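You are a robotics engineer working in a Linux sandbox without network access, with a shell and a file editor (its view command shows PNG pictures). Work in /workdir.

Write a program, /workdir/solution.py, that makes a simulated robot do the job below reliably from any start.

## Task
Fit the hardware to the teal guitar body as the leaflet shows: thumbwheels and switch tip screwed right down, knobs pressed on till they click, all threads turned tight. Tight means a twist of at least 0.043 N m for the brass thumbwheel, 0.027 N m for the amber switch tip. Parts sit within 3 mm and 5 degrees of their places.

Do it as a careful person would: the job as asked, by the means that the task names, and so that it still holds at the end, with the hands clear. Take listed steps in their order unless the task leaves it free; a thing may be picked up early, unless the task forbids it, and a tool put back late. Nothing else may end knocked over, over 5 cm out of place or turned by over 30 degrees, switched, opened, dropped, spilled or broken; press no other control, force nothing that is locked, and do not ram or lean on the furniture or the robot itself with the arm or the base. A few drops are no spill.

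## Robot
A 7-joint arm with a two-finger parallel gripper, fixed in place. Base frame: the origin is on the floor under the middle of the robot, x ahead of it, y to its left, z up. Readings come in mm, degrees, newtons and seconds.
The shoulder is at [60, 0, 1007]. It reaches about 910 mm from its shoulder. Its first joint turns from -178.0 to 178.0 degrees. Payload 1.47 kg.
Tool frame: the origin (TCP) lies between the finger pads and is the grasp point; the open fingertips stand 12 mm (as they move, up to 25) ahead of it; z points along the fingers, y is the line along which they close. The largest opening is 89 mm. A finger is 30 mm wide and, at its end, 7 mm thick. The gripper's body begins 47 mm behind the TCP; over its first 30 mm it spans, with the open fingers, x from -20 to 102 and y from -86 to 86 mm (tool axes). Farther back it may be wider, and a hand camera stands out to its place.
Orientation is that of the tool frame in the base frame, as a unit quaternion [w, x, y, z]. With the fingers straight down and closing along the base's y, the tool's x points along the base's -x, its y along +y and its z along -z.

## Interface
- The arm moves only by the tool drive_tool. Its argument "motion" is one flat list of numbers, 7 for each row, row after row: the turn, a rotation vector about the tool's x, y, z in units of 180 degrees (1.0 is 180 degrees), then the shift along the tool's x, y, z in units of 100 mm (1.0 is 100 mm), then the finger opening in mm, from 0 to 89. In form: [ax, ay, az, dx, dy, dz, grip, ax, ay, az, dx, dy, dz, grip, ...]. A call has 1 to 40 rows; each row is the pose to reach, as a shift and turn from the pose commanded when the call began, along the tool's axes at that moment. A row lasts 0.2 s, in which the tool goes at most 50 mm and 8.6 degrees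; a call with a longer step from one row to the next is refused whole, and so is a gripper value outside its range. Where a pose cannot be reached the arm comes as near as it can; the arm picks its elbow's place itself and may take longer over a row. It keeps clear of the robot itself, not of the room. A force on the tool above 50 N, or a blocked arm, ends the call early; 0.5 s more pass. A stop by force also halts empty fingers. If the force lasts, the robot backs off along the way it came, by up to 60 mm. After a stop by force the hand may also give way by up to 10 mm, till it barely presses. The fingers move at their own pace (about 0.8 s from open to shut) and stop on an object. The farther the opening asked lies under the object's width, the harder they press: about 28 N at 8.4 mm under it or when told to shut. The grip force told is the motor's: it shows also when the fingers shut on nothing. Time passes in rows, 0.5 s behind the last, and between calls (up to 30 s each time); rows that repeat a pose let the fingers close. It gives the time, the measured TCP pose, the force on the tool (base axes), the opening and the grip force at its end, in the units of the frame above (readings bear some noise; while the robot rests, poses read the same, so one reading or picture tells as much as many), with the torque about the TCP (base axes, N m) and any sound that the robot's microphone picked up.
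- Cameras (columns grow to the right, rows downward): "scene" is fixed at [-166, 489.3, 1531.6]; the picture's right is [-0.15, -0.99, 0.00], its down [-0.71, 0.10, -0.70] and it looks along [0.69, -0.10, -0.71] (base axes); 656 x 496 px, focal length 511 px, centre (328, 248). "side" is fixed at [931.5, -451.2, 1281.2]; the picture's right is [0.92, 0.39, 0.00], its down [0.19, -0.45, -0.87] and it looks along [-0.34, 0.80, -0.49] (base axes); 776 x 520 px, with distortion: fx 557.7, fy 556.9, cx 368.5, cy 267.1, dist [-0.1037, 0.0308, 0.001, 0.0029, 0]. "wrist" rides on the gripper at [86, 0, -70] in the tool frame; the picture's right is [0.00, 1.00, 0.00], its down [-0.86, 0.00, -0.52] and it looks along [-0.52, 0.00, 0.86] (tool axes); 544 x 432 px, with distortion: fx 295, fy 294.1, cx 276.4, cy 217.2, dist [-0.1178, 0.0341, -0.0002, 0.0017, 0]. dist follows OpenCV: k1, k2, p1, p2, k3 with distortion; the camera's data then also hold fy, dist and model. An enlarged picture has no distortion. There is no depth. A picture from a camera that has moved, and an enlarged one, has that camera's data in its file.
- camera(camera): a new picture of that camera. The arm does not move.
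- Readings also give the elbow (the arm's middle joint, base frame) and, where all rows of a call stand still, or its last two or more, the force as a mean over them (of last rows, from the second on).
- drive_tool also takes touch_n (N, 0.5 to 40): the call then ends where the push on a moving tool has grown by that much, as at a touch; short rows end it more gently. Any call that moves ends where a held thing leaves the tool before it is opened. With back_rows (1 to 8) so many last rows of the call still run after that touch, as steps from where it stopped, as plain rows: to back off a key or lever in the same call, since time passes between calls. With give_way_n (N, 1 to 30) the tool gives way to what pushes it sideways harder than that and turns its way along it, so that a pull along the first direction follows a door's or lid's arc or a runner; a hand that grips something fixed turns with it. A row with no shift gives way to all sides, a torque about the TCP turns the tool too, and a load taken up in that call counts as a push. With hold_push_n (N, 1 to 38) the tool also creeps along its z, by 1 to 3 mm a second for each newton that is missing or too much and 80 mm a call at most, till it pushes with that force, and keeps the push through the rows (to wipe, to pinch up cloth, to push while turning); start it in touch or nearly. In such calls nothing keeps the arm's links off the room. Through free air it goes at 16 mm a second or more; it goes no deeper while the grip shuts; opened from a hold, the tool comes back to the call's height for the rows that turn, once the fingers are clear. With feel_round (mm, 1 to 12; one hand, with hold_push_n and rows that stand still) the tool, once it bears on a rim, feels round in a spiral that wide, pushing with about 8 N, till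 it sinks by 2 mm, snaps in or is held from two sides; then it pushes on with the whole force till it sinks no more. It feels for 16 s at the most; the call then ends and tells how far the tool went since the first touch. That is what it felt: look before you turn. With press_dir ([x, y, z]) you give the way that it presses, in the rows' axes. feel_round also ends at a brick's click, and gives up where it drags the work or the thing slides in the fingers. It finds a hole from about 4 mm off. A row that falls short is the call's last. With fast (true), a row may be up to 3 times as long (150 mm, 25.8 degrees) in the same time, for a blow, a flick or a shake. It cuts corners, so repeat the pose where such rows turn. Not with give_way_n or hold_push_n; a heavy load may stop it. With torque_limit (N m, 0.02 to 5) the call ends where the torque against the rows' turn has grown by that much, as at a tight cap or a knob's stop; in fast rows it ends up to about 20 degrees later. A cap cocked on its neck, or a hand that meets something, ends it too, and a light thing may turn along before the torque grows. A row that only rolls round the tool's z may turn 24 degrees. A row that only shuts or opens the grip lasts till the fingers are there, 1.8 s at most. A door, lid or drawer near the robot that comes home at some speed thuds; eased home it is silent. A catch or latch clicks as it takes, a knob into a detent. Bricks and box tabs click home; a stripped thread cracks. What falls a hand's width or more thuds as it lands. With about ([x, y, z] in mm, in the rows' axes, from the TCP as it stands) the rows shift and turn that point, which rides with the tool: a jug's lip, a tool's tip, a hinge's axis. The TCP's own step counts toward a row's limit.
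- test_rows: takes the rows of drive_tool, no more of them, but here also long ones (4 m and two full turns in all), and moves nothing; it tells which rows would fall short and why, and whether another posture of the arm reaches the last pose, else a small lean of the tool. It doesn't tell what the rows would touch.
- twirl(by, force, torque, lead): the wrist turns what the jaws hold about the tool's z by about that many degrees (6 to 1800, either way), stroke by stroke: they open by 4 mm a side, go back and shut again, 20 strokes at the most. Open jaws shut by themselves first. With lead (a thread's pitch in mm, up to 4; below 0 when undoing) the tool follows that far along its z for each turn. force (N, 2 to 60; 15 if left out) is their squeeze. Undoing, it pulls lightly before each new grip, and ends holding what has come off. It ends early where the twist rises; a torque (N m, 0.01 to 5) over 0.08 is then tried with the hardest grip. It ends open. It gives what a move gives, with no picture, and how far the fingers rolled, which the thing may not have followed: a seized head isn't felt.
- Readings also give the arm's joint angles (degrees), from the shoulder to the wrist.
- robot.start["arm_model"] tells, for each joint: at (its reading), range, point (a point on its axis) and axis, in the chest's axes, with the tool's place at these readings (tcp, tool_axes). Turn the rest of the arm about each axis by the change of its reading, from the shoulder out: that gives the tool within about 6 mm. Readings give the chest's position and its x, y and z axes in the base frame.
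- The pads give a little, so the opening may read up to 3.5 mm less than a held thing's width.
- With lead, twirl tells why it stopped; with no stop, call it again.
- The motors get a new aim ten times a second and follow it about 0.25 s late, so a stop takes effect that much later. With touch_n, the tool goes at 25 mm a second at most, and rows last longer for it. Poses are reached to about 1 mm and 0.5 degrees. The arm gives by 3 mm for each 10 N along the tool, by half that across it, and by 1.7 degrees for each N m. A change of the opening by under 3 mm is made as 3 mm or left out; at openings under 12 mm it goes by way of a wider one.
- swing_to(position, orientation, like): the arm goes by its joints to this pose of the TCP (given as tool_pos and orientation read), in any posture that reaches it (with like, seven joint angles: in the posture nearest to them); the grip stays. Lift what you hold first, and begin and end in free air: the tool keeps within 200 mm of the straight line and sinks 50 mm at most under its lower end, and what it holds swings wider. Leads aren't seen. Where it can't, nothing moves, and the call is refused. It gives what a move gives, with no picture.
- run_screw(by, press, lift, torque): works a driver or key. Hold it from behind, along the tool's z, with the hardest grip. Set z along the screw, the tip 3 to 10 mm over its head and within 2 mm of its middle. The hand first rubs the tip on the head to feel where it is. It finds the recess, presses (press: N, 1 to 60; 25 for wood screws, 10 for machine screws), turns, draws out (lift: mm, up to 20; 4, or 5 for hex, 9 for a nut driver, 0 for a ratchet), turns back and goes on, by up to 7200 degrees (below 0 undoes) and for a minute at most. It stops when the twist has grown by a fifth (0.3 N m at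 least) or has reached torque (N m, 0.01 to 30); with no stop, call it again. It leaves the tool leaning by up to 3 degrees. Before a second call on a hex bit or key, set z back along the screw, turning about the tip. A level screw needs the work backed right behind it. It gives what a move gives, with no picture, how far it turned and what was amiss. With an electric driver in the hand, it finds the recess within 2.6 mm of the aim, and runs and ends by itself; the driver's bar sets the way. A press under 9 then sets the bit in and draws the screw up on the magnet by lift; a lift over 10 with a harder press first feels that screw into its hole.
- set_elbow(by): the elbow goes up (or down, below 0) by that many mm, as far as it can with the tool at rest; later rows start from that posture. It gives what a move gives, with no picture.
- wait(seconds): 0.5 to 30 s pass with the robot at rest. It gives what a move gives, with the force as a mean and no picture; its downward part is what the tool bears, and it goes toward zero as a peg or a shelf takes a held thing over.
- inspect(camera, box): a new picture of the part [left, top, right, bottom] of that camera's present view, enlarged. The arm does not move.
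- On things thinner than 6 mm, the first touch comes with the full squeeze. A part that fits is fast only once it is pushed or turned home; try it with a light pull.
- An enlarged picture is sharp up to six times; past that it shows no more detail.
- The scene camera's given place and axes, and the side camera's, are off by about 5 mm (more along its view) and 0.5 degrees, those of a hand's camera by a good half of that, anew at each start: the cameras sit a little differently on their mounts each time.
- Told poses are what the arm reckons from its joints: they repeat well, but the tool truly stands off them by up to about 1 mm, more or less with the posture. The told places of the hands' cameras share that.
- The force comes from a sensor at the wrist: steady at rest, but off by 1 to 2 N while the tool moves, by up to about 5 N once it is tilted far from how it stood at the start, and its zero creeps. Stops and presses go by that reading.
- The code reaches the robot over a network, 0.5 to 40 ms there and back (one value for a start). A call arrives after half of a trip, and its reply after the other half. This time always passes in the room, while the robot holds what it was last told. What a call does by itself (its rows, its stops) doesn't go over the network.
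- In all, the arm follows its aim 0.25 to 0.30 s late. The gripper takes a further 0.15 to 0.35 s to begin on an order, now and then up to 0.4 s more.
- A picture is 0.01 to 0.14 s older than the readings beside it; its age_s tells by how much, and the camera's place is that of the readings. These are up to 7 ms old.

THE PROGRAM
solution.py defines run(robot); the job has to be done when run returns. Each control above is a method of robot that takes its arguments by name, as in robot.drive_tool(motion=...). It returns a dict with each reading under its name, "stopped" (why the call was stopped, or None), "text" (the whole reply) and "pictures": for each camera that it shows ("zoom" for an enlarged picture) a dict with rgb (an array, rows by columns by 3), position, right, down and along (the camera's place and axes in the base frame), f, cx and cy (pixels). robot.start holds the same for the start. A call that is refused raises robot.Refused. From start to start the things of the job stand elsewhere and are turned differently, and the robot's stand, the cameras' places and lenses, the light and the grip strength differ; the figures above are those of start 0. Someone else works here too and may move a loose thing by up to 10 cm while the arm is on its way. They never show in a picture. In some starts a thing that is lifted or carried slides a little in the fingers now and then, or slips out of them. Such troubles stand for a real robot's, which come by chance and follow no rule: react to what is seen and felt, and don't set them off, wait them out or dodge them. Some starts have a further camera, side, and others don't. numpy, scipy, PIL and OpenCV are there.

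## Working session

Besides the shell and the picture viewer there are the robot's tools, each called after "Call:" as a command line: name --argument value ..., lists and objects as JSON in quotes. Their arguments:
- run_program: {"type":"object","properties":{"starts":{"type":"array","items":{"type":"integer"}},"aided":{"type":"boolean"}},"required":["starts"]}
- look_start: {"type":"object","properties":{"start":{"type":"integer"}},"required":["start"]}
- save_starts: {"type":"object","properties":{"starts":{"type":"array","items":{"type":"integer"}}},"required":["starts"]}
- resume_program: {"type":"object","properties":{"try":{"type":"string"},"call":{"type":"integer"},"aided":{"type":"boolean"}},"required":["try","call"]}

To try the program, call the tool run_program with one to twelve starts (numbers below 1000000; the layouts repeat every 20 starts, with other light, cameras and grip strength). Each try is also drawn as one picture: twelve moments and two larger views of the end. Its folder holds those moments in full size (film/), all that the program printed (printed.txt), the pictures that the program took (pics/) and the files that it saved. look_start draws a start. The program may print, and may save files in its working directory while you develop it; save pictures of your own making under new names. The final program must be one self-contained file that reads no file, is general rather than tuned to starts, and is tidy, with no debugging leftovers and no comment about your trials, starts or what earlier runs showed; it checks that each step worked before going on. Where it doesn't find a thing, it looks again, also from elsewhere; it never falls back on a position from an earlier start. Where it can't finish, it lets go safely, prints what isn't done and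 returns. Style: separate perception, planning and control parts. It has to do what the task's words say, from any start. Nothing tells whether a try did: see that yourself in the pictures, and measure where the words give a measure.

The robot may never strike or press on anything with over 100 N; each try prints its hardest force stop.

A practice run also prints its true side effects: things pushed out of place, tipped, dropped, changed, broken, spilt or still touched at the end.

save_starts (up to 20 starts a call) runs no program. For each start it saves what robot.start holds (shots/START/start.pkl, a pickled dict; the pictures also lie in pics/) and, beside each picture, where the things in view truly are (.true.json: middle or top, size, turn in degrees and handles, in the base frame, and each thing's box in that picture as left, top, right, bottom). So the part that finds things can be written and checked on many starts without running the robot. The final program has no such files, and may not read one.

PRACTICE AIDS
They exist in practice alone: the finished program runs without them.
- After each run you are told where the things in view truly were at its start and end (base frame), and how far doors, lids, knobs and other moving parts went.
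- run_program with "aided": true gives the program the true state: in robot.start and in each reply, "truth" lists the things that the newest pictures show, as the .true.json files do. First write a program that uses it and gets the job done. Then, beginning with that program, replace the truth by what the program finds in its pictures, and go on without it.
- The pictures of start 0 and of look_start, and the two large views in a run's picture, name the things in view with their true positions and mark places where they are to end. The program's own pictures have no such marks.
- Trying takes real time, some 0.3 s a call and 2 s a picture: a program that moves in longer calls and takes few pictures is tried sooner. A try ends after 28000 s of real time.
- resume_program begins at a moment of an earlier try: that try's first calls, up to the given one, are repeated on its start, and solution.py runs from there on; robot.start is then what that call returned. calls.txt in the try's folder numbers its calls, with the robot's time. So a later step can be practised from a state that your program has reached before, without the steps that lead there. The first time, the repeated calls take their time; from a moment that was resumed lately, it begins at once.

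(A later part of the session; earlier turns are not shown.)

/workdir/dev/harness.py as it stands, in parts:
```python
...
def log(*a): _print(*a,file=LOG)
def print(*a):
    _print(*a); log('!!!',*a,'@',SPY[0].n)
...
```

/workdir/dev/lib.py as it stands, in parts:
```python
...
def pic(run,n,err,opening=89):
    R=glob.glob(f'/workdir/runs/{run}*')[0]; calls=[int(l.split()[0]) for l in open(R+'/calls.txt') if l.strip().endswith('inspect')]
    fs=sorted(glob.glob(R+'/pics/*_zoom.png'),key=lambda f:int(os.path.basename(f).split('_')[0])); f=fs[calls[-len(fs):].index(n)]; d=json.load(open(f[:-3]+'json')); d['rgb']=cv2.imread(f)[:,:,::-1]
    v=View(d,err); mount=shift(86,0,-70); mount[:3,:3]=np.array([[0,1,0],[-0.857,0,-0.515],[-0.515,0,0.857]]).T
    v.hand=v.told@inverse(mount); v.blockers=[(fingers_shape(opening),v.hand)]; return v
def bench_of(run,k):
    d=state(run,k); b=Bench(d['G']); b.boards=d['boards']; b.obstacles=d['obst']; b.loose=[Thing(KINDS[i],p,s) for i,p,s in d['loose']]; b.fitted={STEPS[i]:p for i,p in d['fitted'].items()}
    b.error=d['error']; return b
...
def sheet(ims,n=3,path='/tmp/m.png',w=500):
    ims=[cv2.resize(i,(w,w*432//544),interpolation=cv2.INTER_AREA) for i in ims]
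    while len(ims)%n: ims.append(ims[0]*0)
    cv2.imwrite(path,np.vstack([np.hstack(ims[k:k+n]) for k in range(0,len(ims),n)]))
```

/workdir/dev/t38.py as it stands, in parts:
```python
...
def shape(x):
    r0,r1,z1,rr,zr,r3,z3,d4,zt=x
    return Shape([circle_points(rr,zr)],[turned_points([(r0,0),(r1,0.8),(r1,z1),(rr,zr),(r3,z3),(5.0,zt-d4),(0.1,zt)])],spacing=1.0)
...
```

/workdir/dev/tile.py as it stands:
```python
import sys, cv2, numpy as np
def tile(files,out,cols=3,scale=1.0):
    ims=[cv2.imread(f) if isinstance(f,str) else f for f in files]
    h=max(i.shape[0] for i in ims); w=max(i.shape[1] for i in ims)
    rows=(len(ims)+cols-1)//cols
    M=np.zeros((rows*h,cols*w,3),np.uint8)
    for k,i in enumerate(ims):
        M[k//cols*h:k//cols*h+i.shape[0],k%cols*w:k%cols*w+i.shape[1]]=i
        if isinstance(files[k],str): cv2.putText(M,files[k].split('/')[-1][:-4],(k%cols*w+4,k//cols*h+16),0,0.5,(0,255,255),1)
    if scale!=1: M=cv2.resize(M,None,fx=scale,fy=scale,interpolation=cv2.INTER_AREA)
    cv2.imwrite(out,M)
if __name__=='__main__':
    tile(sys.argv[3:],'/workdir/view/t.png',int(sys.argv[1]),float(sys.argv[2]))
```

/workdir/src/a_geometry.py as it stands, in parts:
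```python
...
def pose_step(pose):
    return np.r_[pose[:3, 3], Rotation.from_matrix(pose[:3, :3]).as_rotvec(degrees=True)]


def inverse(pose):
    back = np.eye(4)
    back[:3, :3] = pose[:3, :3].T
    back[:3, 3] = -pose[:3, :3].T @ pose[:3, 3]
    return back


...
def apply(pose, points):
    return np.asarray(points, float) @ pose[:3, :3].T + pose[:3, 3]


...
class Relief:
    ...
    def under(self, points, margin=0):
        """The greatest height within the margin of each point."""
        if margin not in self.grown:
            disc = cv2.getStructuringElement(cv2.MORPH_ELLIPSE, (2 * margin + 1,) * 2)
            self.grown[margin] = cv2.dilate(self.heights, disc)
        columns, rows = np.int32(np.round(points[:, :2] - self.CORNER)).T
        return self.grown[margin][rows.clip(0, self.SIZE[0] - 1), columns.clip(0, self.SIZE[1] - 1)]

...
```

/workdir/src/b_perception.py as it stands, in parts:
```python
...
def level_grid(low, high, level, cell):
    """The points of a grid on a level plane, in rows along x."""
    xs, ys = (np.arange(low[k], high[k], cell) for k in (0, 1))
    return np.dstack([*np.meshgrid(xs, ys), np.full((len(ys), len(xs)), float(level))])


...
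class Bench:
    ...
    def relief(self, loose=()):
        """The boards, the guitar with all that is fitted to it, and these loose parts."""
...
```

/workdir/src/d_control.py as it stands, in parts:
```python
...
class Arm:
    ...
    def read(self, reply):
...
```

```bash
cd /workdir && cat src/e_job.py; cat dev/lib.py; cat dev/mk.sh; cat dev/f1.py; ls dev
```

```text
# =============================================================================
# The job
# =============================================================================

class Job:
    ATTEMPTS = 10
    HOVER = 32.0    # how high over the guitar's top a part is held to be looked at
    BOARD_SPOTS = ((345, -55), (345, 55)), ((-315, 55), (-315, -55))
    SEARCH_SPOTS = ((-110, -40), (90, 0), *BOARD_SPOTS[0], *BOARD_SPOTS[1], (-480, 0), (500, 0),
                    (-330, 220), (-330, -200), (350, 220), (350, -200), (50, -200), (50, 190))

    def __init__(self, robot):
        self.robot = robot
        self.arm = Arm(robot)
        self.kinematics = self.arm.kinematics
        self.hand = Hand(self.arm)
        self.camera = Camera(self.arm)
        self.bench = None
        self.done = set()
        self.bumps = []     # where the fingers met something on their way to the present part
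        self.last_seen = self.arm.pose[:3, 3]   # where the search for a part begins
        self.slant = 0      # changes after each setback, so that things are seen from elsewhere

    # ---- moving and looking

    def planner(self, without=None):
        """A planner for the bench as it is, but for the part that is to be taken."""
        bench = self.bench
        relief = bench.relief([thing for thing in bench.loose if thing is not without])
        if without:
            relief.add(bench.rack_of(without) + self.bumps)
        return Planner(self.kinematics, relief)

    def go(self, target):
        arm = self.arm
        if arm.cramped or abs(arm.joints[4]) > 125:
            self.unwind()
        arm.raise_elbow()
        points = [hand_points(round(arm.opening)), hand_points(round(arm.grip))]
        points += [arm.held.points] if arm.held else []
        arm.travel(self.planner().way(arm.aim, target, np.vstack(points)))

    def unwind(self):
        """Brings the arm back to its usual posture, high over the table."""
        arm = self.arm
        arm.move(raised(arm.aim, 40), stride=20)
        high = raised(self.kinematics.drawn_in(arm.aim), max(0, USUAL_TABLE + 260 - arm.aim[2, 3]))
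        arm.move(high, stride=30)
        arm.swing(tool_pose(high[:3, 3], self.kinematics.bearing(high[:3, 3]), 15))

    def face(self, point, distance, yaw=None, slant=0):
        """Brings the open hand's camera over the point. Returns whether the arm can."""
        pose = self.planner().viewpoint(self.camera.mount, point, distance, yaw, self.slant + slant)
        if pose is not None:
            self.arm.grip = 89.0
            self.go(pose)
        return pose is not None

    # ---- finding the guitar and the parts

    def guitar_spots(self):
        """Where the fixed cameras show something teal, and then all round the robot."""
        level = USUAL_TABLE + BODY_HEIGHT
        for name in [name for name in ('scene', 'side') if name in self.robot.start['pictures']]:
            picture = self.robot.camera(camera=name)['pictures'][name]
            yield from (pose[:3, 3] for pose in teal_bodies([View(picture)], level))
        for bearing in (0, 35, -35, 70, -70):
            yield apply(turn(z=bearing), (500, 0, level))

    def locate_guitar(self):
        """The guitar's pose, from an overview and then from close by."""
        arm = self.arm
        for spot in self.guitar_spots():
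            pose = aimed_pose(self.camera.mount, spot, 380, self.kinematics.bearing(spot), 28)
            if self.kinematics.strain(pose) == np.inf:
                continue
            arm.move(raised(arm.aim, max(0, spot[2] + 200 - arm.aim[2, 3])))
            arm.swing(pose)
            arm.wait()
            rough = find_guitar(self.camera.look(), spot[2])
            log('overview', rough and (pose_step(rough.pose), rough.score)) #dev
            if rough and rough.score > 0.5:
                fit = self.measure_guitar(rough.pose)
                if fit.score > 0.45:
                    return fit.pose
        raise Setback('the guitar is not to be seen')

    def measure_guitar(self, guess):
        arm, camera = self.arm, self.camera
        pose = tool_pose(apply(guess, (-60, 10, 90)), heading(guess[:3, 1]), 10)
        if self.bench:
            self.go(pose)
        else:
            arm.travel(self.kinematics.arc(arm.aim, pose))
            if not camera.calibrate():
                arm.move(arm.aim @ turn(z=20), rest=1)
                camera.calibrate()
        views = [camera.look_past(apply(guess, box_corners(*ranges, (0, 20))))
                 for ranges in (((-140, 110), (-115, 50)), ((-115, 25), (-50, 50)))]
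        shape = self.bench.assembly() if self.bench else GUITAR
        fit = fit_shape(shape, guess, views, (5, 5, 8, 0.01, 0.01, 2), search=12)
        log('guitar', pose_step(fit.pose), fit.score) #dev
        return fit

    def relocate_guitar(self):
        fit = self.measure_guitar(self.bench.guitar)
        self.bench.guitar = fit.pose if fit.score > 0.55 else self.locate_guitar()

    def survey(self):
        """Finds the two boards and the parts on them."""
        bench, pairs = self.bench, []
        for spots in self.BOARD_SPOTS:
            views = [self.camera.look_ahead() for spot in spots if self.face(
                apply(bench.guitar, (*spot, -BODY_HEIGHT)), 280, heading(bench.guitar[:3, 1]))]
            board = find_board(views, bench.table)
            bench.boards += [] if board is None else [board]
            pairs += [views] if views else []
        for views in pairs:
            bench.update(views)
        log('survey', len(bench.boards), bench) #dev

    def look_round(self, point, kind, slant=0):
        """Notes the parts round the point, and searches hard for a missing one of this kind."""
        if self.face(point, 260, slant=slant):
            view = self.camera.look_ahead()
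            self.bench.update([view])
            if self.bench.lacks(kind):
                self.bench.seek(kind, view)
            log('round', point, self.bench) #dev

    def examine(self, thing):
        """Looks at a part from close by. Returns it as measured, with the picture, or None."""
        bench, found, view = self.bench, None, None
        for slant in range(1 + (thing.score > bench.SURE)):
            if not found and self.face(thing.middle, 220, slant=slant):
                view = self.camera.look_at(thing.kind.shape, thing.pose, 10).behind(bench.blockers())
                found = bench.measure(thing.kind, thing.pose, [view], bench.relief())
                log('examine', thing, found) #dev
                show('examine', [view], found) #dev
                found = found if found and found.score > 0.55 else None
        bench.loose = [other for other in bench.loose if other is not thing and not (found and found.rivals(other))]
        bench.refuted += [] if found else [thing]
        if view:
            bench.update([self.camera.look_ahead()], keep=found)
        return found and (found, view)

    def find(self, kind):
        """A loose part of this kind that has just been seen from close by, with that picture."""
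        bench = self.bench
        spots = [apply(bench.guitar, (*spot, -BODY_HEIGHT / 2)) for spot in self.SEARCH_SPOTS]
        for _ in range(len(spots) + 1):
            while bench.best(kind):
                self.last_seen = bench.best(kind).middle
                sighting = self.examine(bench.best(kind))
                if sighting:
                    return sighting
            spots.sort(key=lambda spot: -np.linalg.norm(spot - self.last_seen))
            if spots:
                self.look_round(spots.pop(), kind)
        bench.refuted.clear()
        raise Setback(f'no {kind.name} is to be seen')

    # ---- taking and putting

    def plan(self, thing, step):
        guitar = self.bench.guitar
        transfer = self.planner(thing).route(thing, guitar @ step.seat(step.kind.rest), guitar)
        if not transfer:
            self.bumps.clear()
            raise Setback(f'the fingers cannot get at the {thing.kind.name}')
        log('plan', transfer) #dev
        return transfer

    def stand_over(self, stance):
        self.arm.grip = self.hand.clear = stance.opening
        self.go(self.hand.stand_off(stance.tool))

    def pick(self, step):
        """Takes a part for the step and returns its transfer; None if it lies in its place already."""
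        bench, kind = self.bench, step.kind
        seen, first_view = self.find(kind)
        if bench.sits(step, seen, kind.rest):
            bench.loose.remove(seen)
            return None
        self.stand_over(self.plan(seen, step).take)
        view = self.camera.look_at(kind.shape, seen.pose, 10).behind(bench.blockers())
        thing = bench.measure(kind, seen.pose, [first_view, view], bench.relief())
        log('measured', thing) #dev
        show('take', [first_view, view], thing) #dev
        if not thing or thing.score < 0.6 * seen.score:
            raise Setback(f'the {kind.name} is no longer where it was')
        bench.loose[bench.loose.index(seen)] = thing
        transfer = self.plan(thing, step)
        self.stand_over(transfer.take)
        if not self.hand.reach(transfer.take.tool):
            self.bumps += [apply(self.arm.pose, sole) for sole in fingertip_soles(self.arm.opening)]
            raise Setback(f'the fingers met something beside the {kind.name}')
        bench.loose.remove(thing)
        self.hand.take(kind, transfer.take, transfer.grasp.width)
        bench.obstacles += bench.rack_of(thing)
        self.bumps.clear()
        return transfer

    def lay_down(self, stance):
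        arm = self.arm
        self.go(raised(stance.tool, 12))
        self.hand.clear = stance.opening
        arm.wait()
        arm.tare()
        self.hand.sink(stance.tool[2, 3] - 8)
        self.bench.add(arm.held.thing(arm.pose))
        self.hand.let_go()

    def put_aside(self):
        """Lays the held part on a free spot of the guitar's top."""
        planner, held = self.planner(), self.arm.held
        part = self.arm.pose @ held.pose
        stances = (planner.putting(held, raised(stage, height)) for height in (0, 6, 12)
                   for stage in planner.stages(held.kind, part, self.bench.guitar))
        self.lay_down(next(filter(None, stances), held.origin))

    def hover(self, stance):
        """Holds the part over its place, a little aside so that the camera sees both."""
        tool = raised(stance.tool, self.bench.guitar[2, 3] + self.HOVER - stance.part[2, 3])
        aside = apply(turn(z=camera_side(tool)), (-12 - 20 * max(0, tool[2, 0]), 0, 0))
        tool = shift(*aside) @ tool
        points = np.vstack([hand_points(round(self.arm.opening)), self.arm.held.points])
        self.go(raised(tool, max(0, 5 - self.planner().relief.clearance(apply(tool, points), 4))))

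    def measure_grip(self):
        arm, held = self.arm, self.arm.held
        view = self.camera.look_at(held.kind.shape, arm.pose @ held.pose, 7)
        fit = fit_held(held, arm.pose, view)
        show('held', [view], Thing(held.kind, fit.pose)) #dev
        if fit.score < 0.35:
            raise Setback(f'the {held.kind.name} does not sit in the fingers as it should')
        held.pose = inverse(arm.pose) @ fit.pose

    def put(self, step, stance):
        """Carries the held part to its place, puts it on and lets go."""
        arm, bench, kind = self.arm, self.bench, step.kind
        for _ in range(4):
            self.hover(stance)
            self.measure_grip()
            view = self.camera.look_past(apply(bench.guitar @ step.seat(kind.rest), kind.shape.bounds(20)))
            lost = not bench.track_guitar(view)
            if lost:
                self.relocate_guitar()
            seat = bench.guitar @ step.seat(kind.rest) if lost else bench.measure_seat(step, view)
            planned, stance = stance, self.planner().putting(arm.held, seat, stance.part)
            if not stance:
                break
            if lost or turn_between(planned.tool, stance.tool) > 20:
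                continue
            self.hand.clear = stance.opening
            tool = raised(stance.tool, seat[2, 3] - stance.part[2, 3])
            proud = max(0, stance.part[2, 3] - seat[2, 3] - stance.clearance)   # the fingertips land first
            if self.hand.put_on(tool, kind.entry - kind.rest, proud + 1.1) < proud + 2.2:
                return self.hand.let_go()
            self.hand.lift()
        raise Setback(f'the {kind.name} did not go onto its place')

    def look_at_place(self, step, height):
        """The part at the step's place as seen from here, or None; and whether the guitar was there."""
        bench, shape = self.bench, step.kind.shape
        view = self.camera.look_at(shape, bench.guitar @ step.seat(height), 22)
        there = bench.track_guitar(view.behind([(shape, bench.guitar @ step.seat(height))]), step)
        return bench.measure_mounted(step, height, view), there

    def is_seated(self, step, height, facing=True):
        """Whether the step's part is in its place; in doubt it is looked at from elsewhere."""
        bench = self.bench
        thing, there = self.look_at_place(step, height) if facing else (None, True)
        for _ in range(2):
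            if thing and bench.sits(step, thing, height):
                break
            if not there:
                self.relocate_guitar()
            if self.face(apply(bench.guitar, (*step.place, height)), 170):
                thing, there = self.look_at_place(step, height)
            if there:
                break
        if thing and bench.sits(step, thing, height):
            bench.fitted[step] = bench.snug(step, thing)
            return True
        bench.fitted.pop(step, None)
        if thing:
            bench.add(thing)
        return False

    def fasten(self, step):
        arm, bench, kind = self.arm, self.bench, step.kind
        bearing = self.kinematics.bearing(apply(bench.guitar, (*step.place, 0)))
        if kind.twist:
            width = kind.holds[0].width
            fingertips = kind.home + min(3, kind.shape.high[2] - 5.5)
            point = apply(bench.guitar, (*step.place, fingertips + fingertip_reach(width)))
            arm.grip = self.hand.clear = width + 10
            self.go(tool_pose(point + (0, 0, 25), bearing + 110))
            self.hand.screw(kind, point)
        if kind.clicks and arm.clicks == self.clicks:
            top = kind.rest + kind.shape.high[2] + fingertip_reach(0)
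            tool = tool_pose(apply(bench.guitar, (*step.place, top)), bearing)
            arm.grip = self.hand.clear = 0.0
            self.go(raised(tool, 15))
            if not self.hand.press(tool):
                raise Setback(f'the {kind.name} did not click')
        if (kind.twist or kind.clicks) and not self.is_seated(step, kind.home, facing=bool(kind.twist)):
            raise Setback(f'the {kind.name} is not right down')

    # ---- the steps

    def recover(self, step):
        """Frees the hand, and looks where the part has got to."""
        arm, bench = self.arm, self.bench
        self.slant += 1
        if arm.held:
            return self.put_aside()
        self.last_seen = np.r_[arm.pose[:2, 3], bench.guitar[2, 3] - BODY_HEIGHT / 2]
        self.hand.let_go()
        near = np.hypot(*(self.last_seen - apply(bench.guitar, (*step.place, 0)))[:2]) < 60
        if not (near and self.is_seated(step, step.kind.rest, facing=False)):
            self.look_round(self.last_seen, step.kind)
            if bench.lacks(step.kind):
                self.look_round(self.last_seen, step.kind, slant=1)

    def do(self, step):
        """Does a step of the leaflet, and tries again after each setback."""
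        troubled, self.clicks = False, self.arm.clicks
        for _ in range(self.ATTEMPTS):
            log('=====', step.kind.name, step.place) #dev
            try:
                if troubled:
                    self.recover(step)
                    troubled = False
                if step not in self.bench.fitted:
                    transfer = self.pick(step)
                    if transfer and transfer.staged:
                        self.lay_down(transfer.put)
                        continue
                    if transfer:
                        self.put(step, transfer.put)
                    if not self.is_seated(step, step.kind.rest):
                        raise Setback(f'the {step.kind.name} does not sit in its place')
                self.fasten(step)
                self.done.add(step)
                self.slant = 0
                return
            except Exception as setback:
                print(f'Trying again: {setback}.')
                log('' if isinstance(setback, Setback) else 'FAULT ' + traceback.format_exc()) #dev
                troubled = True
        raise Setback(f'the {step.kind.name} could not be fitted')

    def review(self):
        """Looks once more at the parts that nothing holds down, and fits again what has left its place."""
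        facing = self.face(apply(self.bench.guitar, (-10, 0, 0)), 210)
        for step in STEPS:
            if step.kind in UNFASTENED and not self.is_seated(step, step.kind.home, facing):
                self.done.discard(step)
                self.do(step)

    def work(self):
        self.bench = Bench(self.locate_guitar())
        self.survey()
        for step in STEPS:
            self.do(step)
        log('REVIEW') #dev
        self.review()

    def withdraw(self):
        """Lays down what the hand holds, and takes the hand clear of the work."""
        arm = self.arm
        if arm.held:
            self.put_aside()
        elif arm.squeeze > 3:
            self.hand.let_go()
        arm.move(raised(arm.aim, max(0, USUAL_TABLE + 220 - arm.aim[2, 3])), rest=1)


def run(robot):
    job = Job(robot)
    for task in (job.work, job.withdraw):
        try:
            task()
        except Exception as setback:
            print(f'Stopped: {setback}.')
            log('' if isinstance(setback, Setback) else 'FAULT ' + traceback.format_exc()) #dev
    missing = [step.kind.name for step in STEPS if step not in job.done]
    print('Not done: ' + ', '.join(missing) + '.' if missing else 'All the hardware is fitted.')
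import glob, pickle, sys, json, time, os
sys.path.insert(0,'/workdir/dev')
for f in sorted(glob.glob('/workdir/src/[a-z]_*.py')): exec(compile(open(f).read(),f,'exec'))
from tile import tile
np.set_printoptions(suppress=True,precision=2,linewidth=160)
log=lambda *a:None; show=lambda *a:None
def load(run,name): return pickle.load(open(glob.glob(f'/workdir/runs/{run}*/{name}.pkl')[0],'rb'))
def overlay(view,items,zoom=1):
    im=view.image[:,:,::-1].astype(np.uint8).copy()
    if zoom!=1: im=cv2.resize(im,None,fx=zoom,fy=zoom,interpolation=cv2.INTER_CUBIC)
    for shape,pose in items:
        m=visible_edges(shape,pose,view)
        if m is None: continue
        m=match_edges(m,0.5)
        ok=m.found&(abs(m.misfit(pose))<0.5+0.2*m.scale)
        for u,o in zip((view.project(apply(pose,m.points))+.5)*zoom-.5,ok):
            cv2.circle(im,(int(u[0]*16),int(u[1]*16)),12,(255,0,255) if o else (255,255,0),-1,cv2.LINE_AA,4)
    return im
def view(d,err=None,hand=True):
    v=View(d,err)
    if hand: v.blockers=[(fingers_shape(d.get('opening',89)),d['hand'])]
    return v
def survey(s): return pickle.load(open(sorted(glob.glob(f'/workdir/runs/*_start{s}/survey.pkl'))[-1],'rb'))
def state(run,k): return pickle.load(open(glob.glob(f'/workdir/runs/{run}*/state{k}.pkl')[0],'rb'))
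def pic(run,n,err,opening=89):
    R=glob.glob(f'/workdir/runs/{run}*')[0]; calls=[int(l.split()[0]) for l in open(R+'/calls.txt') if l.strip().endswith('inspect')]
    fs=sorted(glob.glob(R+'/pics/*_zoom.png'),key=lambda f:int(os.path.basename(f).split('_')[0])); f=fs[calls[-len(fs):].index(n)]; d=json.load(open(f[:-3]+'json')); d['rgb']=cv2.imread(f)[:,:,::-1]
    v=View(d,err); mount=shift(86,0,-70); mount[:3,:3]=np.array([[0,1,0],[-0.857,0,-0.515],[-0.515,0,0.857]]).T
    v.hand=v.told@inverse(mount); v.blockers=[(fingers_shape(opening),v.hand)]; return v
def bench_of(run,k):
    d=state(run,k); b=Bench(d['G']); b.boards=d['boards']; b.obstacles=d['obst']; b.loose=[Thing(KINDS[i],p,s) for i,p,s in d['loose']]; b.fitted={STEPS[i]:p for i,p in d['fitted'].items()}
    b.error=d['error']; return b
def desc(b,t):
    if not t: return t
    m=apply(inverse(b.guitar),t.middle); return f"{t.kind.name}({m[0]:.1f},{m[1]:.1f},{m[2]:.1f} t{tilt(t.pose):.0f} s{t.score:.2f})"
def sheet(ims,n=3,path='/tmp/m.png',w=500):
    ims=[cv2.resize(i,(w,w*432//544),interpolation=cv2.INTER_AREA) for i in ims]
    while len(ims)%n: ims.append(ims[0]*0)
    cv2.imwrite(path,np.vstack([np.hstack(ims[k:k+n]) for k in range(0,len(ims),n)]))
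#!/bin/bash
# usage: mk.sh dev files...   builds a development solution.py
cd /workdir; cat src/[a-z]_*.py dev/harness.py $(for f in "$@"; do echo dev/$f.py; done) > solution.py; python3 -m py_compile solution.py

# ---------------- fault injection: each part is let go once on its way
import random
_travel=Arm.travel; DROPPED=set(); CUR=[None]
_do2=Job.do
def _do3(self,step): CUR[0]=step; return _do2(self,step)
Job.do=_do3
def _faulty(self,rows):
    if not self.held or CUR[0] in DROPPED or len(rows)<6: return _travel(self,rows)
    DROPPED.add(CUR[0]); rnd=random.Random(int(self.pose[0,3]*977+self.joints[6]*31)); k=rnd.randint(1,len(rows)); rows=(rows+rows[-1:]*4)[:min(k+3,40)]
    wide=min(89,self.held.width+14); steps=[pose_step(inverse(self.aim)@p) for p in rows]
    motion=[float(n) for i,s in enumerate(steps) for n in (*s[3:]/180,*s[:3]/100,self.grip if i<k else wide)]
    log('INJECT',self.held.kind.name,k,len(rows))
    self.read(self.robot.drive_tool(motion=motion)); self.aim=self.pose; self.grip=self.clear=wide; self.held=None
    JOB[0].hand.clear=wide
    raise Setback('(injected) slipped')
Arm.travel=_faulty
L
a.py
base.py
cal4.pkl
cands.pkl
e0.py
e1.py
e2.py
e3.py
e4.py
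e5.py
ed.py
f1.py
g1.pkl
g1.py
g2.py
geo.py
harness.py
k.py
lib.py
m.py
mk.sh
mont.py
par.sh
s1.py
s2.py
sum.py
t1.py
t10.py
t11.py
t12.py
t13.py
t14.py
t15.py
t16.py
t17.py
t18.py
t19.py
t2.py
t20.py
t21.py
t22.py
t23.py
t24.py
t25.py
t26.py
t3.py
t30.py
t31.py
t32.py
t33.py
t34.py
t35.py
t36.py
t37.py
t38.py
t39.py
t4.py
t5.py
t6.py
t7.py
t8.py
t9.py
tile.py
tr.py
vis0.py
x1.py
```

```bash
cd /workdir && cat dev/harness.py dev/x1.py dev/L; ls runs | tail -20; ls runs/024_start59 | head -30; nproc
```

```text
# ---------------- development harness (not part of the final program)
import pickle, time, sys, os, traceback
np.set_printoptions(suppress=True,precision=2,linewidth=170)
SKIP=('mean force',"joints allow a turn about the tool's z of",'time','tool_pos','orientation','force','ft_torque','gripper_width','finger_force','joint angles','elbow','chest position','chest axes')
LOG=open('log.txt','w',buffering=1)
_print=print
def log(*a): _print(*a,file=LOG)
def print(*a):
    _print(*a); log('!!!',*a,'@',SPY[0].n)
def truth_text(truth):
    things=truth['things'] if isinstance(truth,dict) else truth
    try: return ' | '.join(f"{t['name'].split()[-1][:6]} {','.join(str(round(c)) for c in t['centre'])} y{t.get('yaw',0):.0f} t{t.get('tilt',0)}" for t in things if 'centre' in t)
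    except Exception: return str(truth)[:3000]
class Spy:
    def __init__(s,robot): s.r=robot; s.start=robot.start; s.Refused=robot.Refused; s.n=0; s.truth=robot.start.get('truth')
    def __getattr__(s,name):
        def call(**kw):
            s.n+=1
            r=getattr(s.r,name)(**kw)
            if r.get('truth'): s.truth=r['truth']; log('   [T]',s.n,truth_text(s.truth))
            if 'tool_pos' in r and name not in('inspect','camera'):
                k={a:(b if a!='motion' else f'{len(b)//7}r g{b[-1]:.1f}') for a,b in kw.items() if a not in('position','orientation','like','press_dir','seconds')}
                extra=[l.split('; the commanded')[0].replace('the force on the tool changed by as much as was asked','touch') for l in r['text'].split('\n') if l.split(':')[0] not in SKIP]
                log(f"   [{s.n}] {name[:5]} {' '.join(f'{a}={round(b,2)}' if a!='motion' else b for a,b in k.items())} t{r['time']} p{r['tool_pos']} F{r['force']} T{r['ft_torque'][2]} w{r['gripper_width']}/{r['finger_force']} q{np.round(r['joint angles']).astype(int).tolist()}".replace(', ',','),extra or '')
            return r
        return call
def overlay(view,items):
    im=view.image[:,:,::-1].astype(np.uint8).copy()
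    for shape,pose in items:
        m=visible_edges(shape,pose,view)
        if m is None: continue
        m=match_edges(m,0.5)
        ok=m.found&(abs(m.misfit(pose))<0.5+0.2*m.scale)
        for u,o in zip(view.project(apply(pose,m.points)),ok):
            cv2.circle(im,(int(u[0]*16),int(u[1]*16)),14,(255,0,255) if o else (255,255,0),-1,cv2.LINE_AA,4)
    return im
SPY=[None]; JOB=[None]
def show(tag,views,item):
    items=[] if not item else [(item.kind.shape,item.pose)] if isinstance(item,Thing) else [item]
    for k,v in enumerate(views): cv2.imwrite(f'o{SPY[0].n:04d}_{tag}{k}.jpg',overlay(v,items),[1,90])
def _thing(t):
    G=JOB[0].bench.guitar; m=apply(inverse(G),t.middle); s=f"{t.kind.name.split()[-1][:5]}{t.kind.colour[0]*('pickup'==t.kind.name.split()[-1])}({m[0]:.1f},{m[1]:.1f},{m[2]:.1f} t{tilt(t.pose):.0f} s{t.score:.2f})"
    return s
Thing.__repr__=_thing
Bench.__repr__=lambda b:' '.join(map(repr,b.loose))
def _transfer(r):
    kin=JOB[0].kinematics; lo=apply(r.grasp.tool,box_corners((-15,15),(0,),(fingertip_reach(r.grasp.width),)))[:,2].min()
    return f"{'STAGED '*r.staged}w{r.grasp.width:.0f} f{lo:.1f} c{r.cost:.1f} o{r.take.opening}/{r.put.opening} p{np.degrees(np.arcsin(r.take.tool[2,0])):.0f}/{np.degrees(np.arcsin(r.put.tool[2,0])):.0f} r{kin.roll(r.take.tool):.0f}/{kin.roll(r.put.tool):.0f} at {r.take.tool[:3,3]}"
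Transfer.__repr__=_transfer
_init=Job.__init__
def _job_init(self,robot): _init(self,robot); JOB[0]=self
Job.__init__=_job_init
_do=Job.do
def _job_do(self,step):
    b=self.bench
    pickle.dump(dict(n=SPY[0].n,G=b.guitar,boards=b.boards,obst=b.obstacles,loose=[(KINDS.index(t.kind),t.pose,t.score) for t in b.loose],fitted={STEPS.index(s):p for s,p in b.fitted.items()},error=self.camera.error,aim=self.arm.aim,grip=self.arm.grip),open(f'state{STEPS.index(step)}.pkl','wb'))
    log('STATE',STEPS.index(step),'call',SPY[0].n,'cpu',round(time.process_time()))
    return _do(self,step)
Job.do=_job_do
_run=run
def run(robot):
    SPY[0]=Spy(robot)
    try: _run(SPY[0])
    except Exception: print(traceback.format_exc())
    log('cpu',round(time.process_time()))
def resume(robot,path,steps):
    r=SPY[0]=Spy(robot); d=pickle.load(open(path,'rb')); r.n=d['n']-1
    r.start=dict(r.start); r.start['pictures']=dict(r.start.get('pictures') or {},**r.camera(camera='wrist')['pictures'])
    r.start.setdefault('arm_model',pickle.load(open('/workdir/shots/0/start.pkl','rb'))['arm_model']); r.start['pictures'].setdefault('scene',None)
    j=Job(r); b=j.bench=Bench(d['G']); b.boards=d['boards']; b.obstacles=d['obst']; b.loose=[Thing(KINDS[k],p,s) for k,p,s in d['loose']]; b.fitted={STEPS[k]:p for k,p in d['fitted'].items()}
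    j.camera.error=d['error']; j.arm.aim=d['aim']; j.arm.grip=d['grip']; j.done=set(b.fitted)
    try:
        for k in steps: j.do(STEPS[k])
    except Exception: print(traceback.format_exc())
    return j

def bare(robot,grip):
    r=SPY[0]=Spy(robot); r.start=dict(r.start); r.start.setdefault('arm_model',pickle.load(open('/workdir/shots/0/start.pkl','rb'))['arm_model'])
    arm=Arm(r); arm.grip=grip; return arm
def run(robot):
    arm=bare(robot,32.0)
    for push in (8,12,16):
        r=robot.drive_tool(motion=[0,0,0,0,0,0,32.0]*8,hold_push_n=push,give_way_n=1)
        _print(r['time'],r['tool_pos'],r['orientation'],r['force'],r['ft_torque'],[l for l in r['text'].split('\n') if l.split(':')[0] not in SKIP],[ (t['centre'],t['tilt']) for t in (r['truth']['things'] if isinstance(r['truth'],dict) else r['truth'])[:2]])
    robot.drive_tool(motion=[0,0,0,0,0,0,50.0]*3+[0,0,0,0,0,-0.3,50.0,0,0,0,0,0,-0.6,50.0])
    for by in (-100,300,300):
        r=robot.set_elbow(by=by); _print(r['time'],r['tool_pos'],r['joint angles'],r['elbow'],[l for l in r['text'].split('\n') if l.split(':')[0] not in SKIP])
#!/usr/bin/env python3
"""usage: L run from to [width] [-q]  log lines between two calls; truth only where it changed; -q: no plain call lines"""
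import sys,glob,re,ast
q='-q' in sys.argv; A=[a for a in sys.argv[1:] if a!='-q']
d=sorted(glob.glob(f'/workdir/runs/*{A[0]}'))[-1]; a,b=int(A[1]),int(A[2]); W=int(A[3]) if len(A)>3 else 220
n=0; seen=[]
for l in open(d+'/log.txt'):
    l=l.rstrip()
    m=re.match(r'   \[(\d+)\]',l)
    if m: n=int(m.group(1))
    if l.startswith('   [T]'):
        k=int(l.split()[1]); body=l.split(None,2)[2] if len(l.split())>2 else ''
        items=[(x,(int(p),int(r),int(z)),int(y),int(t)) for x,p,r,z,y,t in re.findall(r"(\S+) (-?\d+),(-?\d+),(-?\d+) y(-?\d+) t(\d+)",body)]
        items+=[(x.split()[-1][:6],(round(float(p)),round(float(r)),round(float(z))),round(float(y)),int(t)) for x,p,r,z,y,t in re.findall(r"'name': '([^']+)', 'centre': \[(\S+), (\S+), (\S+)\], 'size': \[[^\]]*\], 'yaw': (\S+), 'tilt': (\d+)",body)]
        new=[i for i in items if not any(i[0]==s[0] and max(abs(u-v) for u,v in zip(i[1],s[1]))<=1 and abs(i[3]-s[3])<2 and (abs(i[2]-s[2])<3 or i[0] in('thumbw','knob') ) for s in seen)]
        seen+=new
        if new and a<=k<=b and k>1: print('  T',k,' | '.join(f"{i[0]} {i[1][0]},{i[1][1]},{i[1][2]} y{i[2]} t{i[3]}" for i in new)[:W])
        continue
    if a<=n<=b:
        if q and m and "['" not in l: continue
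        l=re.sub(r'(\d\.\d\d)\d+',r'\1',l.strip()); l=re.sub('  +',' ',l); l=re.sub(r' q\[[^\]]*\]','',l) if W<300 else l
        print(l[:W])
021_start41
021_start42
021_start43
021_start45
021_start46
022_start46
023_start47
023_start48
023_start49
023_start50
023_start51
023_start52
023_start57
023_start58
024_start53
024_start54
024_start55
024_start56
024_start59
024_start61
calls.txt
film
film.png
log.txt
o0020_examine0.jpg
o0023_take0.jpg
o0023_take1.jpg
o0035_examine0.jpg
o0038_take0.jpg
o0038_take1.jpg
o0046_held0.jpg
o0047_track0.jpg
o0055_check0.jpg
o0055_track0.jpg
o0084_check0.jpg
o0084_track0.jpg
o0086_examine0.jpg
o0089_take0.jpg
o0089_take1.jpg
o0099_check0.jpg
o0099_track0.jpg
o0103_examine0.jpg
o0106_take0.jpg
o0106_take1.jpg
o0113_held0.jpg
o0114_track0.jpg
o0123_check0.jpg
o0123_track0.jpg
o0199_check0.jpg
o0199_track0.jpg
2
```

View /workdir/start0/pics/000_scene.png

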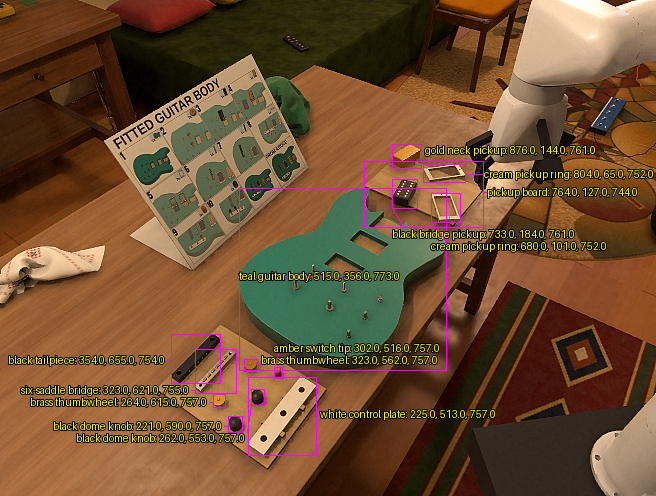

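```bash
cd /workdir && dev/L 024_start59 0 125 200 -q | grep -v "^track\|^seat\|^held" | cut -c1-200 | head -60; dev/L 024_start54 0 130 200 -q | grep "T \|examine\|!!!\|INJ" | head -40
```

```text
  T 3 leafle 656,510,873 y-48 t0
overview (array([365.98, 291.34, 781.6 , 0. , 0. , -46.05]), 0.77)
  T 6 board 622,59,744 y-42 t0
fingers [-2.37 -0.2 -1.07 -0.04 0.01 0.06] 0.52
guitar [364.65 291.78 781.88 0. -0. -46.17] 0.84
board 0.98
board 0.96
survey 2 ring(390.7,-33.0,-30.3 t0 s0.75) ring(310.9,-38.7,-30.3 t0 s0.78) pickub(302.5,81.0,-20.8 t0 s0.84) pickug(372.6,107.9,-20.8 t0 s0.67) bridg(-320.9,57.3,-26.7 t0 s0.75) tailp(-323.2,103.4,-27
STATE 0 call 18 cpu 26
===== thumbwheel (-52, 37)
examine thumb(-358.9,11.5,-24.4 t0 s0.92) thumb(-358.7,10.5,-24.5 t0 s0.95)
plan w20 f-3.0 c0.8 o32/32 p-0/0 r-7/6 at [123.81 557.79 776.9 ]
  T 22 mat 153,752,427 y-45 t0
measured thumb(-358.5,10.7,-24.3 t0 s0.96)
plan w20 f-3.0 c0.8 o32/32 p0/0 r-7/6 at [124.15 557.82 777.03]
  T 26 tip 200,426,746 y100 t90
  T 27 thumbw 123,558,765 y-43 t0
  T 28 thumbw 123,559,774 y-43 t0
INJECT thumbwheel 3 6
  T 29 thumbw 226,497,750 y-75 t0
!!! Trying again: (injected) slipped. @ 29

===== thumbwheel (-52, 37)
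round [253.5 467.2 760.88] ring(390.7,-33.0,-30.3 t0 s0.75) ring(310.9,-38.7,-30.3 t0 s0.78) pickub(302.5,81.0,-20.8 t0 s0.84) pickug(372.6,107.9,-20.8 t0 s0.67) bridg(-320.9,57.3,-26.7 t0 s0.75) tail
examine thumb(-243.7,41.4,-24.5 t0 s0.96) thumb(-243.6,40.7,-31.5 t0 s0.97)
plan w20 f1.5 c1.8 o32/32 p-0/0 r-3/6 at [225.27 495.69 774.4 ]
measured thumb(-243.6,41.0,-31.3 t0 s0.97)
plan w20 f0.5 c1.9 o32/32 p-0/0 r-3/6 at [225.57 495.92 773.53]
[40] drive 14r g32.0 touch_n=4 t82.2 p[226.1,496.5,772.9] F[0.3,-0.2,0.0] T0.0 w32.3/0.0 ['stopped in row 14: touch']
  T 43 thumbw 226,497,757 y-75 t0
  T 44 thumbw 226,497,766 y-75 t0
  T 45 thumbw 348,348,816 y-106 t0
  T 48 thumbw 357,356,812 y-106 t0
  T 51 thumbw 355,355,791 y-113 t0
left -0.88 slack 1.1
check [ 0.03 0.09 -0.78 -0.04 -0.01 -0. ] 0.97
  T 68 thumbw 355,355,789 y-31 t0
[76] drive 15r g14.0 hold_push_n=3 torque_limit=0.05 t162.9 p[356.2,354.8,808.9] F[0.9,0.4,-0.4] T-0.04 w18.5/16.8 ['stopped in row 15: the torque grew by the amount asked']
check [0.12 0.04 0.03 0. 0.05 0. ] 0.96
STATE 1 call 84 cpu 32
===== thumbwheel (-52, -37)
examine thumb(-279.6,14.0,-24.4 t0 s0.84) thumb(-280.1,12.8,-24.5 t0 s0.95)
plan w20 f-3.0 c0.8 o32/32 p0/0 r1/-7 at [181.12 502.94 776.87]
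measured thumb(-280.0,12.9,-24.1 t0 s0.95)
plan w20 f-3.0 c0.8 o32/32 p0/0 r1/-7 at [181.24 502.97 777.27]
  T 93 thumbw 181,504,764 y-36 t0
  T 94 thumbw 181,504,773 y-36 t0
INJECT thumbwheel 8 11
!!! Trying again: (injected) slipped. @ 95

===== thumbwheel (-52, -37)
check [ 0.12 -0.03 1.62 0. 0.01 -0. ] 0.11
round [296.7 293.8 760.87] ring(390.6,-32.3,-30.3 t0 s0.75) ring(310.9,-38.0,-30.3 t0 s0.78) pickub(302.4,81.6,-20.8 t0 s0.84) pickug(372.6,108.6,-20.8 t0 s0.67) bridg(-320.9,57.9,-26.7 t0 s0.75) tail
examine thumb(20.5,-96.1,2.5 t0 s0.92) thumb(20.7,-95.7,2.5 t0 s0.94)
plan w20 f1.5 c1.8 o32/32 p-0/0 r-5/-7 at [309.49 210.07 808.38]
measured thumb(21.0,-95.4,2.4 t0 s0.93)
plan w20 f1.5 c1.9 o32/32 p-0/0 r-5/-7 at [309.92 210.04 808.25]
  T 109 thumbw 310,211,785 y80 t180
  T 110 thumbw 310,211,792 y80 t180
  T 111 thumbw 310,211,801 y80 t180
  T 6 leafle 760,470,873 y-42 t0 | board 742,38,744 y-60 t0
examine thumb(-341.1,33.8,-24.5 t0 s0.96) thumb(-340.4,33.7,-24.5 t0 s0.91)
  T 27 thumbw 242,525,764 y-44 t0
  T 28 thumbw 242,524,773 y-44 t0
INJECT thumbwheel 5 8
  T 29 thumbw 345,444,742 y137 t180
!!! Trying again: (injected) slipped. @ 29
examine thumb(-260.3,32.5,-24.5 t0 s0.92) thumb(-259.7,32.7,-24.5 t0 s0.94)
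  T 44 thumbw 299,468,764 y-46 t0
  T 45 thumbw 299,468,773 y-46 t0
  T 46 thumbw 441,317,816 y-61 t0
  T 49 thumbw 450,325,811 y-61 t0
  T 54 thumbw 450,325,791 y-65 t0
  T 71 thumbw 450,325,789 y22 t0
examine thumb(-211.1,48.8,-39.6 t0 s0.73) thumb(-211.9,48.9,-39.5 t0 s0.94)
!!! Trying again: the fingers cannot get at the thumbwheel. @ 95
examine thumb(-211.9,48.9,-39.5 t0 s0.94) thumb(-211.6,48.7,-39.5 t0 s0.95)
!!! Trying again: the fingers cannot get at the thumbwheel. @ 102
examine thumb(-211.6,48.7,-39.5 t0 s0.95) thumb(-212.4,49.7,-39.5 t0 s0.91)
!!! Trying again: the fingers cannot get at the thumbwheel. @ 109
examine thumb(-212.4,49.7,-39.5 t0 s0.91) thumb(-212.0,48.6,-39.5 t0 s0.94)
!!! Trying again: the fingers cannot get at the thumbwheel. @ 116
examine thumb(-212.0,48.6,-39.5 t0 s0.94) thumb(-211.2,48.6,-39.5 t0 s0.83)
!!! Trying again: the fingers cannot get at the thumbwheel. @ 123
examine thumb(-211.2,48.6,-39.5 t0 s0.83) thumb(-212.3,49.0,-39.5 t0 s0.85)
!!! Trying again: the fingers cannot get at the thumbwheel. @ 130
```

```bash
cd /workdir && R=runs/024_start59; ls $R/pics | head -50 | tr '\n' ' '; grep inspect $R/calls.txt | awk '{print $1}' | head -45 | tr '\n' ' '; cat > /tmp/a.py <<'E'
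exec(open('/workdir/dev/lib.py').read())
ims=[]
for run,n in (('024_start59',35),('024_start59',38),('024_start59',46),('024_start59',103),('024_start59',106),('024_start59',113)):
    v=pic(run,n,None); ims.append(v.image[:,:,::-1].astype(np.uint8))
sheet(ims)
E
python3 /tmp/a.py
```

```text
000_scene.json 000_scene.png 000_side.json 000_side.png 000_wrist.json 000_wrist.png 001_scene.json 001_scene.png 005_zoom.json 005_zoom.png 008_zoom.json 008_zoom.png 009_zoom.json 009_zoom.png 010_zoom.json 010_zoom.png 011_zoom.json 011_zoom.png 013_zoom.json 013_zoom.png 016_zoom.json 016_zoom.png 019_zoom.json 019_zoom.png 021_zoom.json 021_zoom.png 024_zoom.json 024_zoom.png 025_zoom.json 025_zoom.png 027_zoom.json 027_zoom.png 040_zoom.json 040_zoom.png 042_zoom.json 042_zoom.png 043_zoom.json 043_zoom.png 046_zoom.json 046_zoom.png 056_zoom.json 056_zoom.png 057_zoom.json 057_zoom.png 067_zoom.json 067_zoom.png 105_zoom.json 105_zoom.png 107_zoom.json 107_zoom.png 5 7 8 9 10 12 14 16 18 20 21 23 33 35 36 38 46 47 55 84 86 87 89 99 101 103 104 106 113 114 123 199 271 347 437 520 596 700 786 
```

View /tmp/m.png

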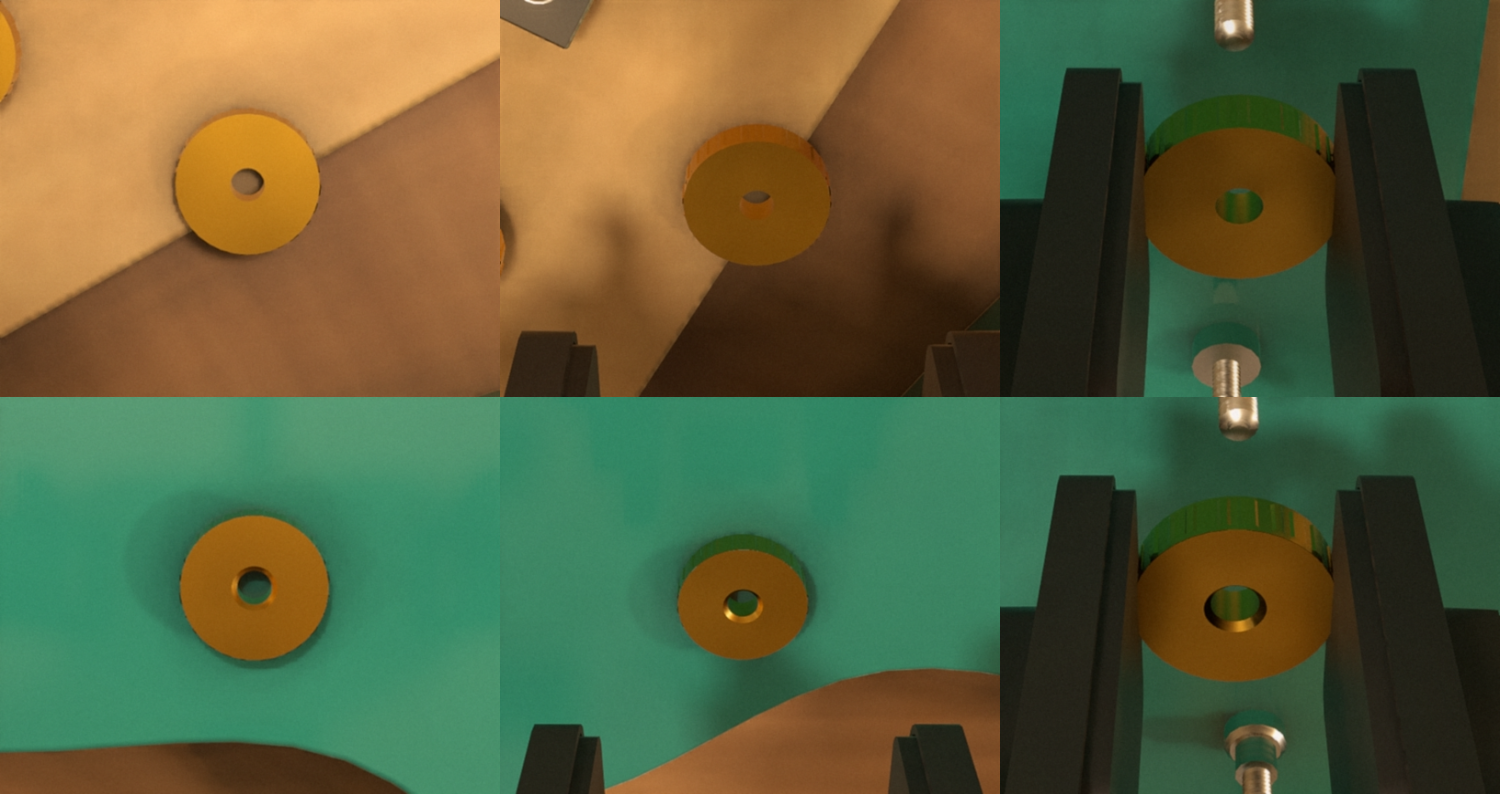

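```bash
cd /workdir && cat > /tmp/slips.py <<'E'
import glob,re
for d in sorted(glob.glob('/workdir/runs/0[12]*')):
    try: L=open(d+'/log.txt').read().split('\n')
    except: continue
    cur=None; out=[]
    for i,l in enumerate(L):
        if l.startswith('====='): cur=l[6:].split('(')[0].strip()
        if l.startswith('!!!') and 'slipped' in l:
            key=cur.split()[-1][:6]
            # truth lines around
            before=None; after=None
            def items(l): return [(x,int(p),int(r),int(z),int(t)) for x,p,r,z,y,t in re.findall(r"(\S+) (-?\d+),(-?\d+),(-?\d+) y(-?\d+) t(\d+)",l) if x==key]
            T=[(j,items(m)) for j,m in enumerate(L) if m.startswith('   [T]')]
            prev=set(x for j,it in T if j<i-3 for x in it)
            nxt=[x for j,it in T if i-3<=j<i+14 for x in it if x not in prev]
            out.append(f"{'inj' if 'inject' in l else 'REAL'} {key} "+(f"z{nxt[-1][3]} t{nxt[-1][4]}" if nxt else '?'))
    if out: print(d.split('/')[-1],' | '.join(out))
E
python3 /tmp/slips.py; ls runs | wc -l
```

```text
019_start4 REAL pickup ?
021_start41 REAL ring z798 t16 | REAL ring ?
021_start45 REAL tailpi z754 t0 | REAL plate z756 t13
021_start46 REAL plate z783 t0 | REAL tip z801 t0
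023_start47 REAL bridge ? | REAL bridge z755 t0
024_start53 inj thumbw z750 t0 | inj thumbw z784 t0 | inj pickup z795 t0 | inj pickup z790 t12 | inj ring z748 t11 | inj ring z752 t0 | inj bridge z789 t0 | REAL tailpi z754 t0 | inj tailpi z754 t0 | inj plate z757 t9 | inj tip z746 t89 | inj knob z794 t22 | inj knob z794 t0
024_start54 inj thumbw z742 t180
024_start55 REAL thumbw ? | inj thumbw z757 t0
024_start56 inj thumbw z757 t90
024_start59 inj thumbw z750 t0 | inj thumbw ?
024_start61 inj thumbw z784 t0 | inj thumbw z784 t0 | inj pickup z795 t0 | inj pickup z761 t0 | inj ring z767 t31 | inj ring z744 t0 | inj bridge z789 t0 | inj tailpi z804 t19 | inj plate z783 t0 | inj tip z788 t89 | inj knob z750 t87
57
```

```bash
cd /workdir && cat > /tmp/a.py <<'E'
exec(open('/workdir/dev/lib.py').read())
ims=[]
for run,k,xy in (('024_start54',1,(-211.9,48.9)),('024_start61',10,None),('024_start55',1,None),('024_start56',0,None),('024_start59',1,None),('024_start53',1,None)):
    try: b=bench_of(run,k)
    except Exception as e: print(run,e); continue
    r=b.relief(b.loose)
    pts=level_grid((-420,-180),(-120,180),0,0.6); h=r.under(apply(b.guitar,pts.reshape(-1,3))).reshape(pts.shape[:2])
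    im=cv2.applyColorMap(np.uint8(np.clip((h-b.table)*4,0,255)),cv2.COLORMAP_JET)
    if xy: cv2.circle(im,(int((xy[0]+420)/0.6),int((xy[1]+180)/0.6)),17,(255,255,255))
    ims.append(im[::-1])
    print(run,[np.round(pose_step(inverse(b.guitar)@x)[[0,1,5]]) for x in b.boards])
cv2.imwrite('/tmp/m.png',cv2.resize(np.hstack(ims),None,fx=0.55,fy=0.55))
E
python3 /tmp/a.py; dev/L 024_start61 600 900 200 -q | grep "T \|examine\|!!!\|INJ" | head -12
```

```text
024_start54 [array([356.,  38., 164.]), array([-303.,   22.,  180.])]
024_start61 [array([ 354.,   -7., -179.]), array([-314.,    3.,  173.])]
024_start55 [array([367.,  -9., 166.]), array([-305.,    0.,  179.])]
024_start56 [array([358.,   9., 179.]), array([-308.,   25., -177.])]
024_start59 [array([ 346.,   24., -176.]), array([-319.,    0., -177.])]
024_start53 [array([ 359.,   20., -179.]), array([-311.,   16.,  178.])]
examine knob(-216.2,6.8,-31.7 t88 s0.80) knob(-216.5,6.6,-31.8 t88 s0.86)
!!! Trying again: the fingers cannot get at the knob. @ 602
examine knob(-216.5,6.6,-31.8 t88 s0.86) knob(-217.0,6.2,-32.0 t89 s0.69)
!!! Trying again: the arm did not get where it was sent. @ 612
examine knob(-217.0,6.2,-32.0 t89 s0.69) knob(-216.4,6.7,-31.9 t89 s0.80)
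!!! Trying again: the fingers cannot get at the knob. @ 622
examine knob(-216.4,6.7,-31.9 t89 s0.80) knob(-216.9,6.8,-29.2 t88 s0.83)
!!! Trying again: the fingers cannot get at the knob. @ 631
examine knob(-216.6,5.8,-32.1 t90 s0.67) knob(-216.6,6.0,-31.8 t88 s0.78)
!!! Trying again: the fingers cannot get at the knob. @ 638
examine knob(-216.6,6.0,-31.8 t88 s0.78) knob(-216.3,6.8,-31.7 t88 s0.82)
!!! Trying again: the fingers cannot get at the knob. @ 646
```

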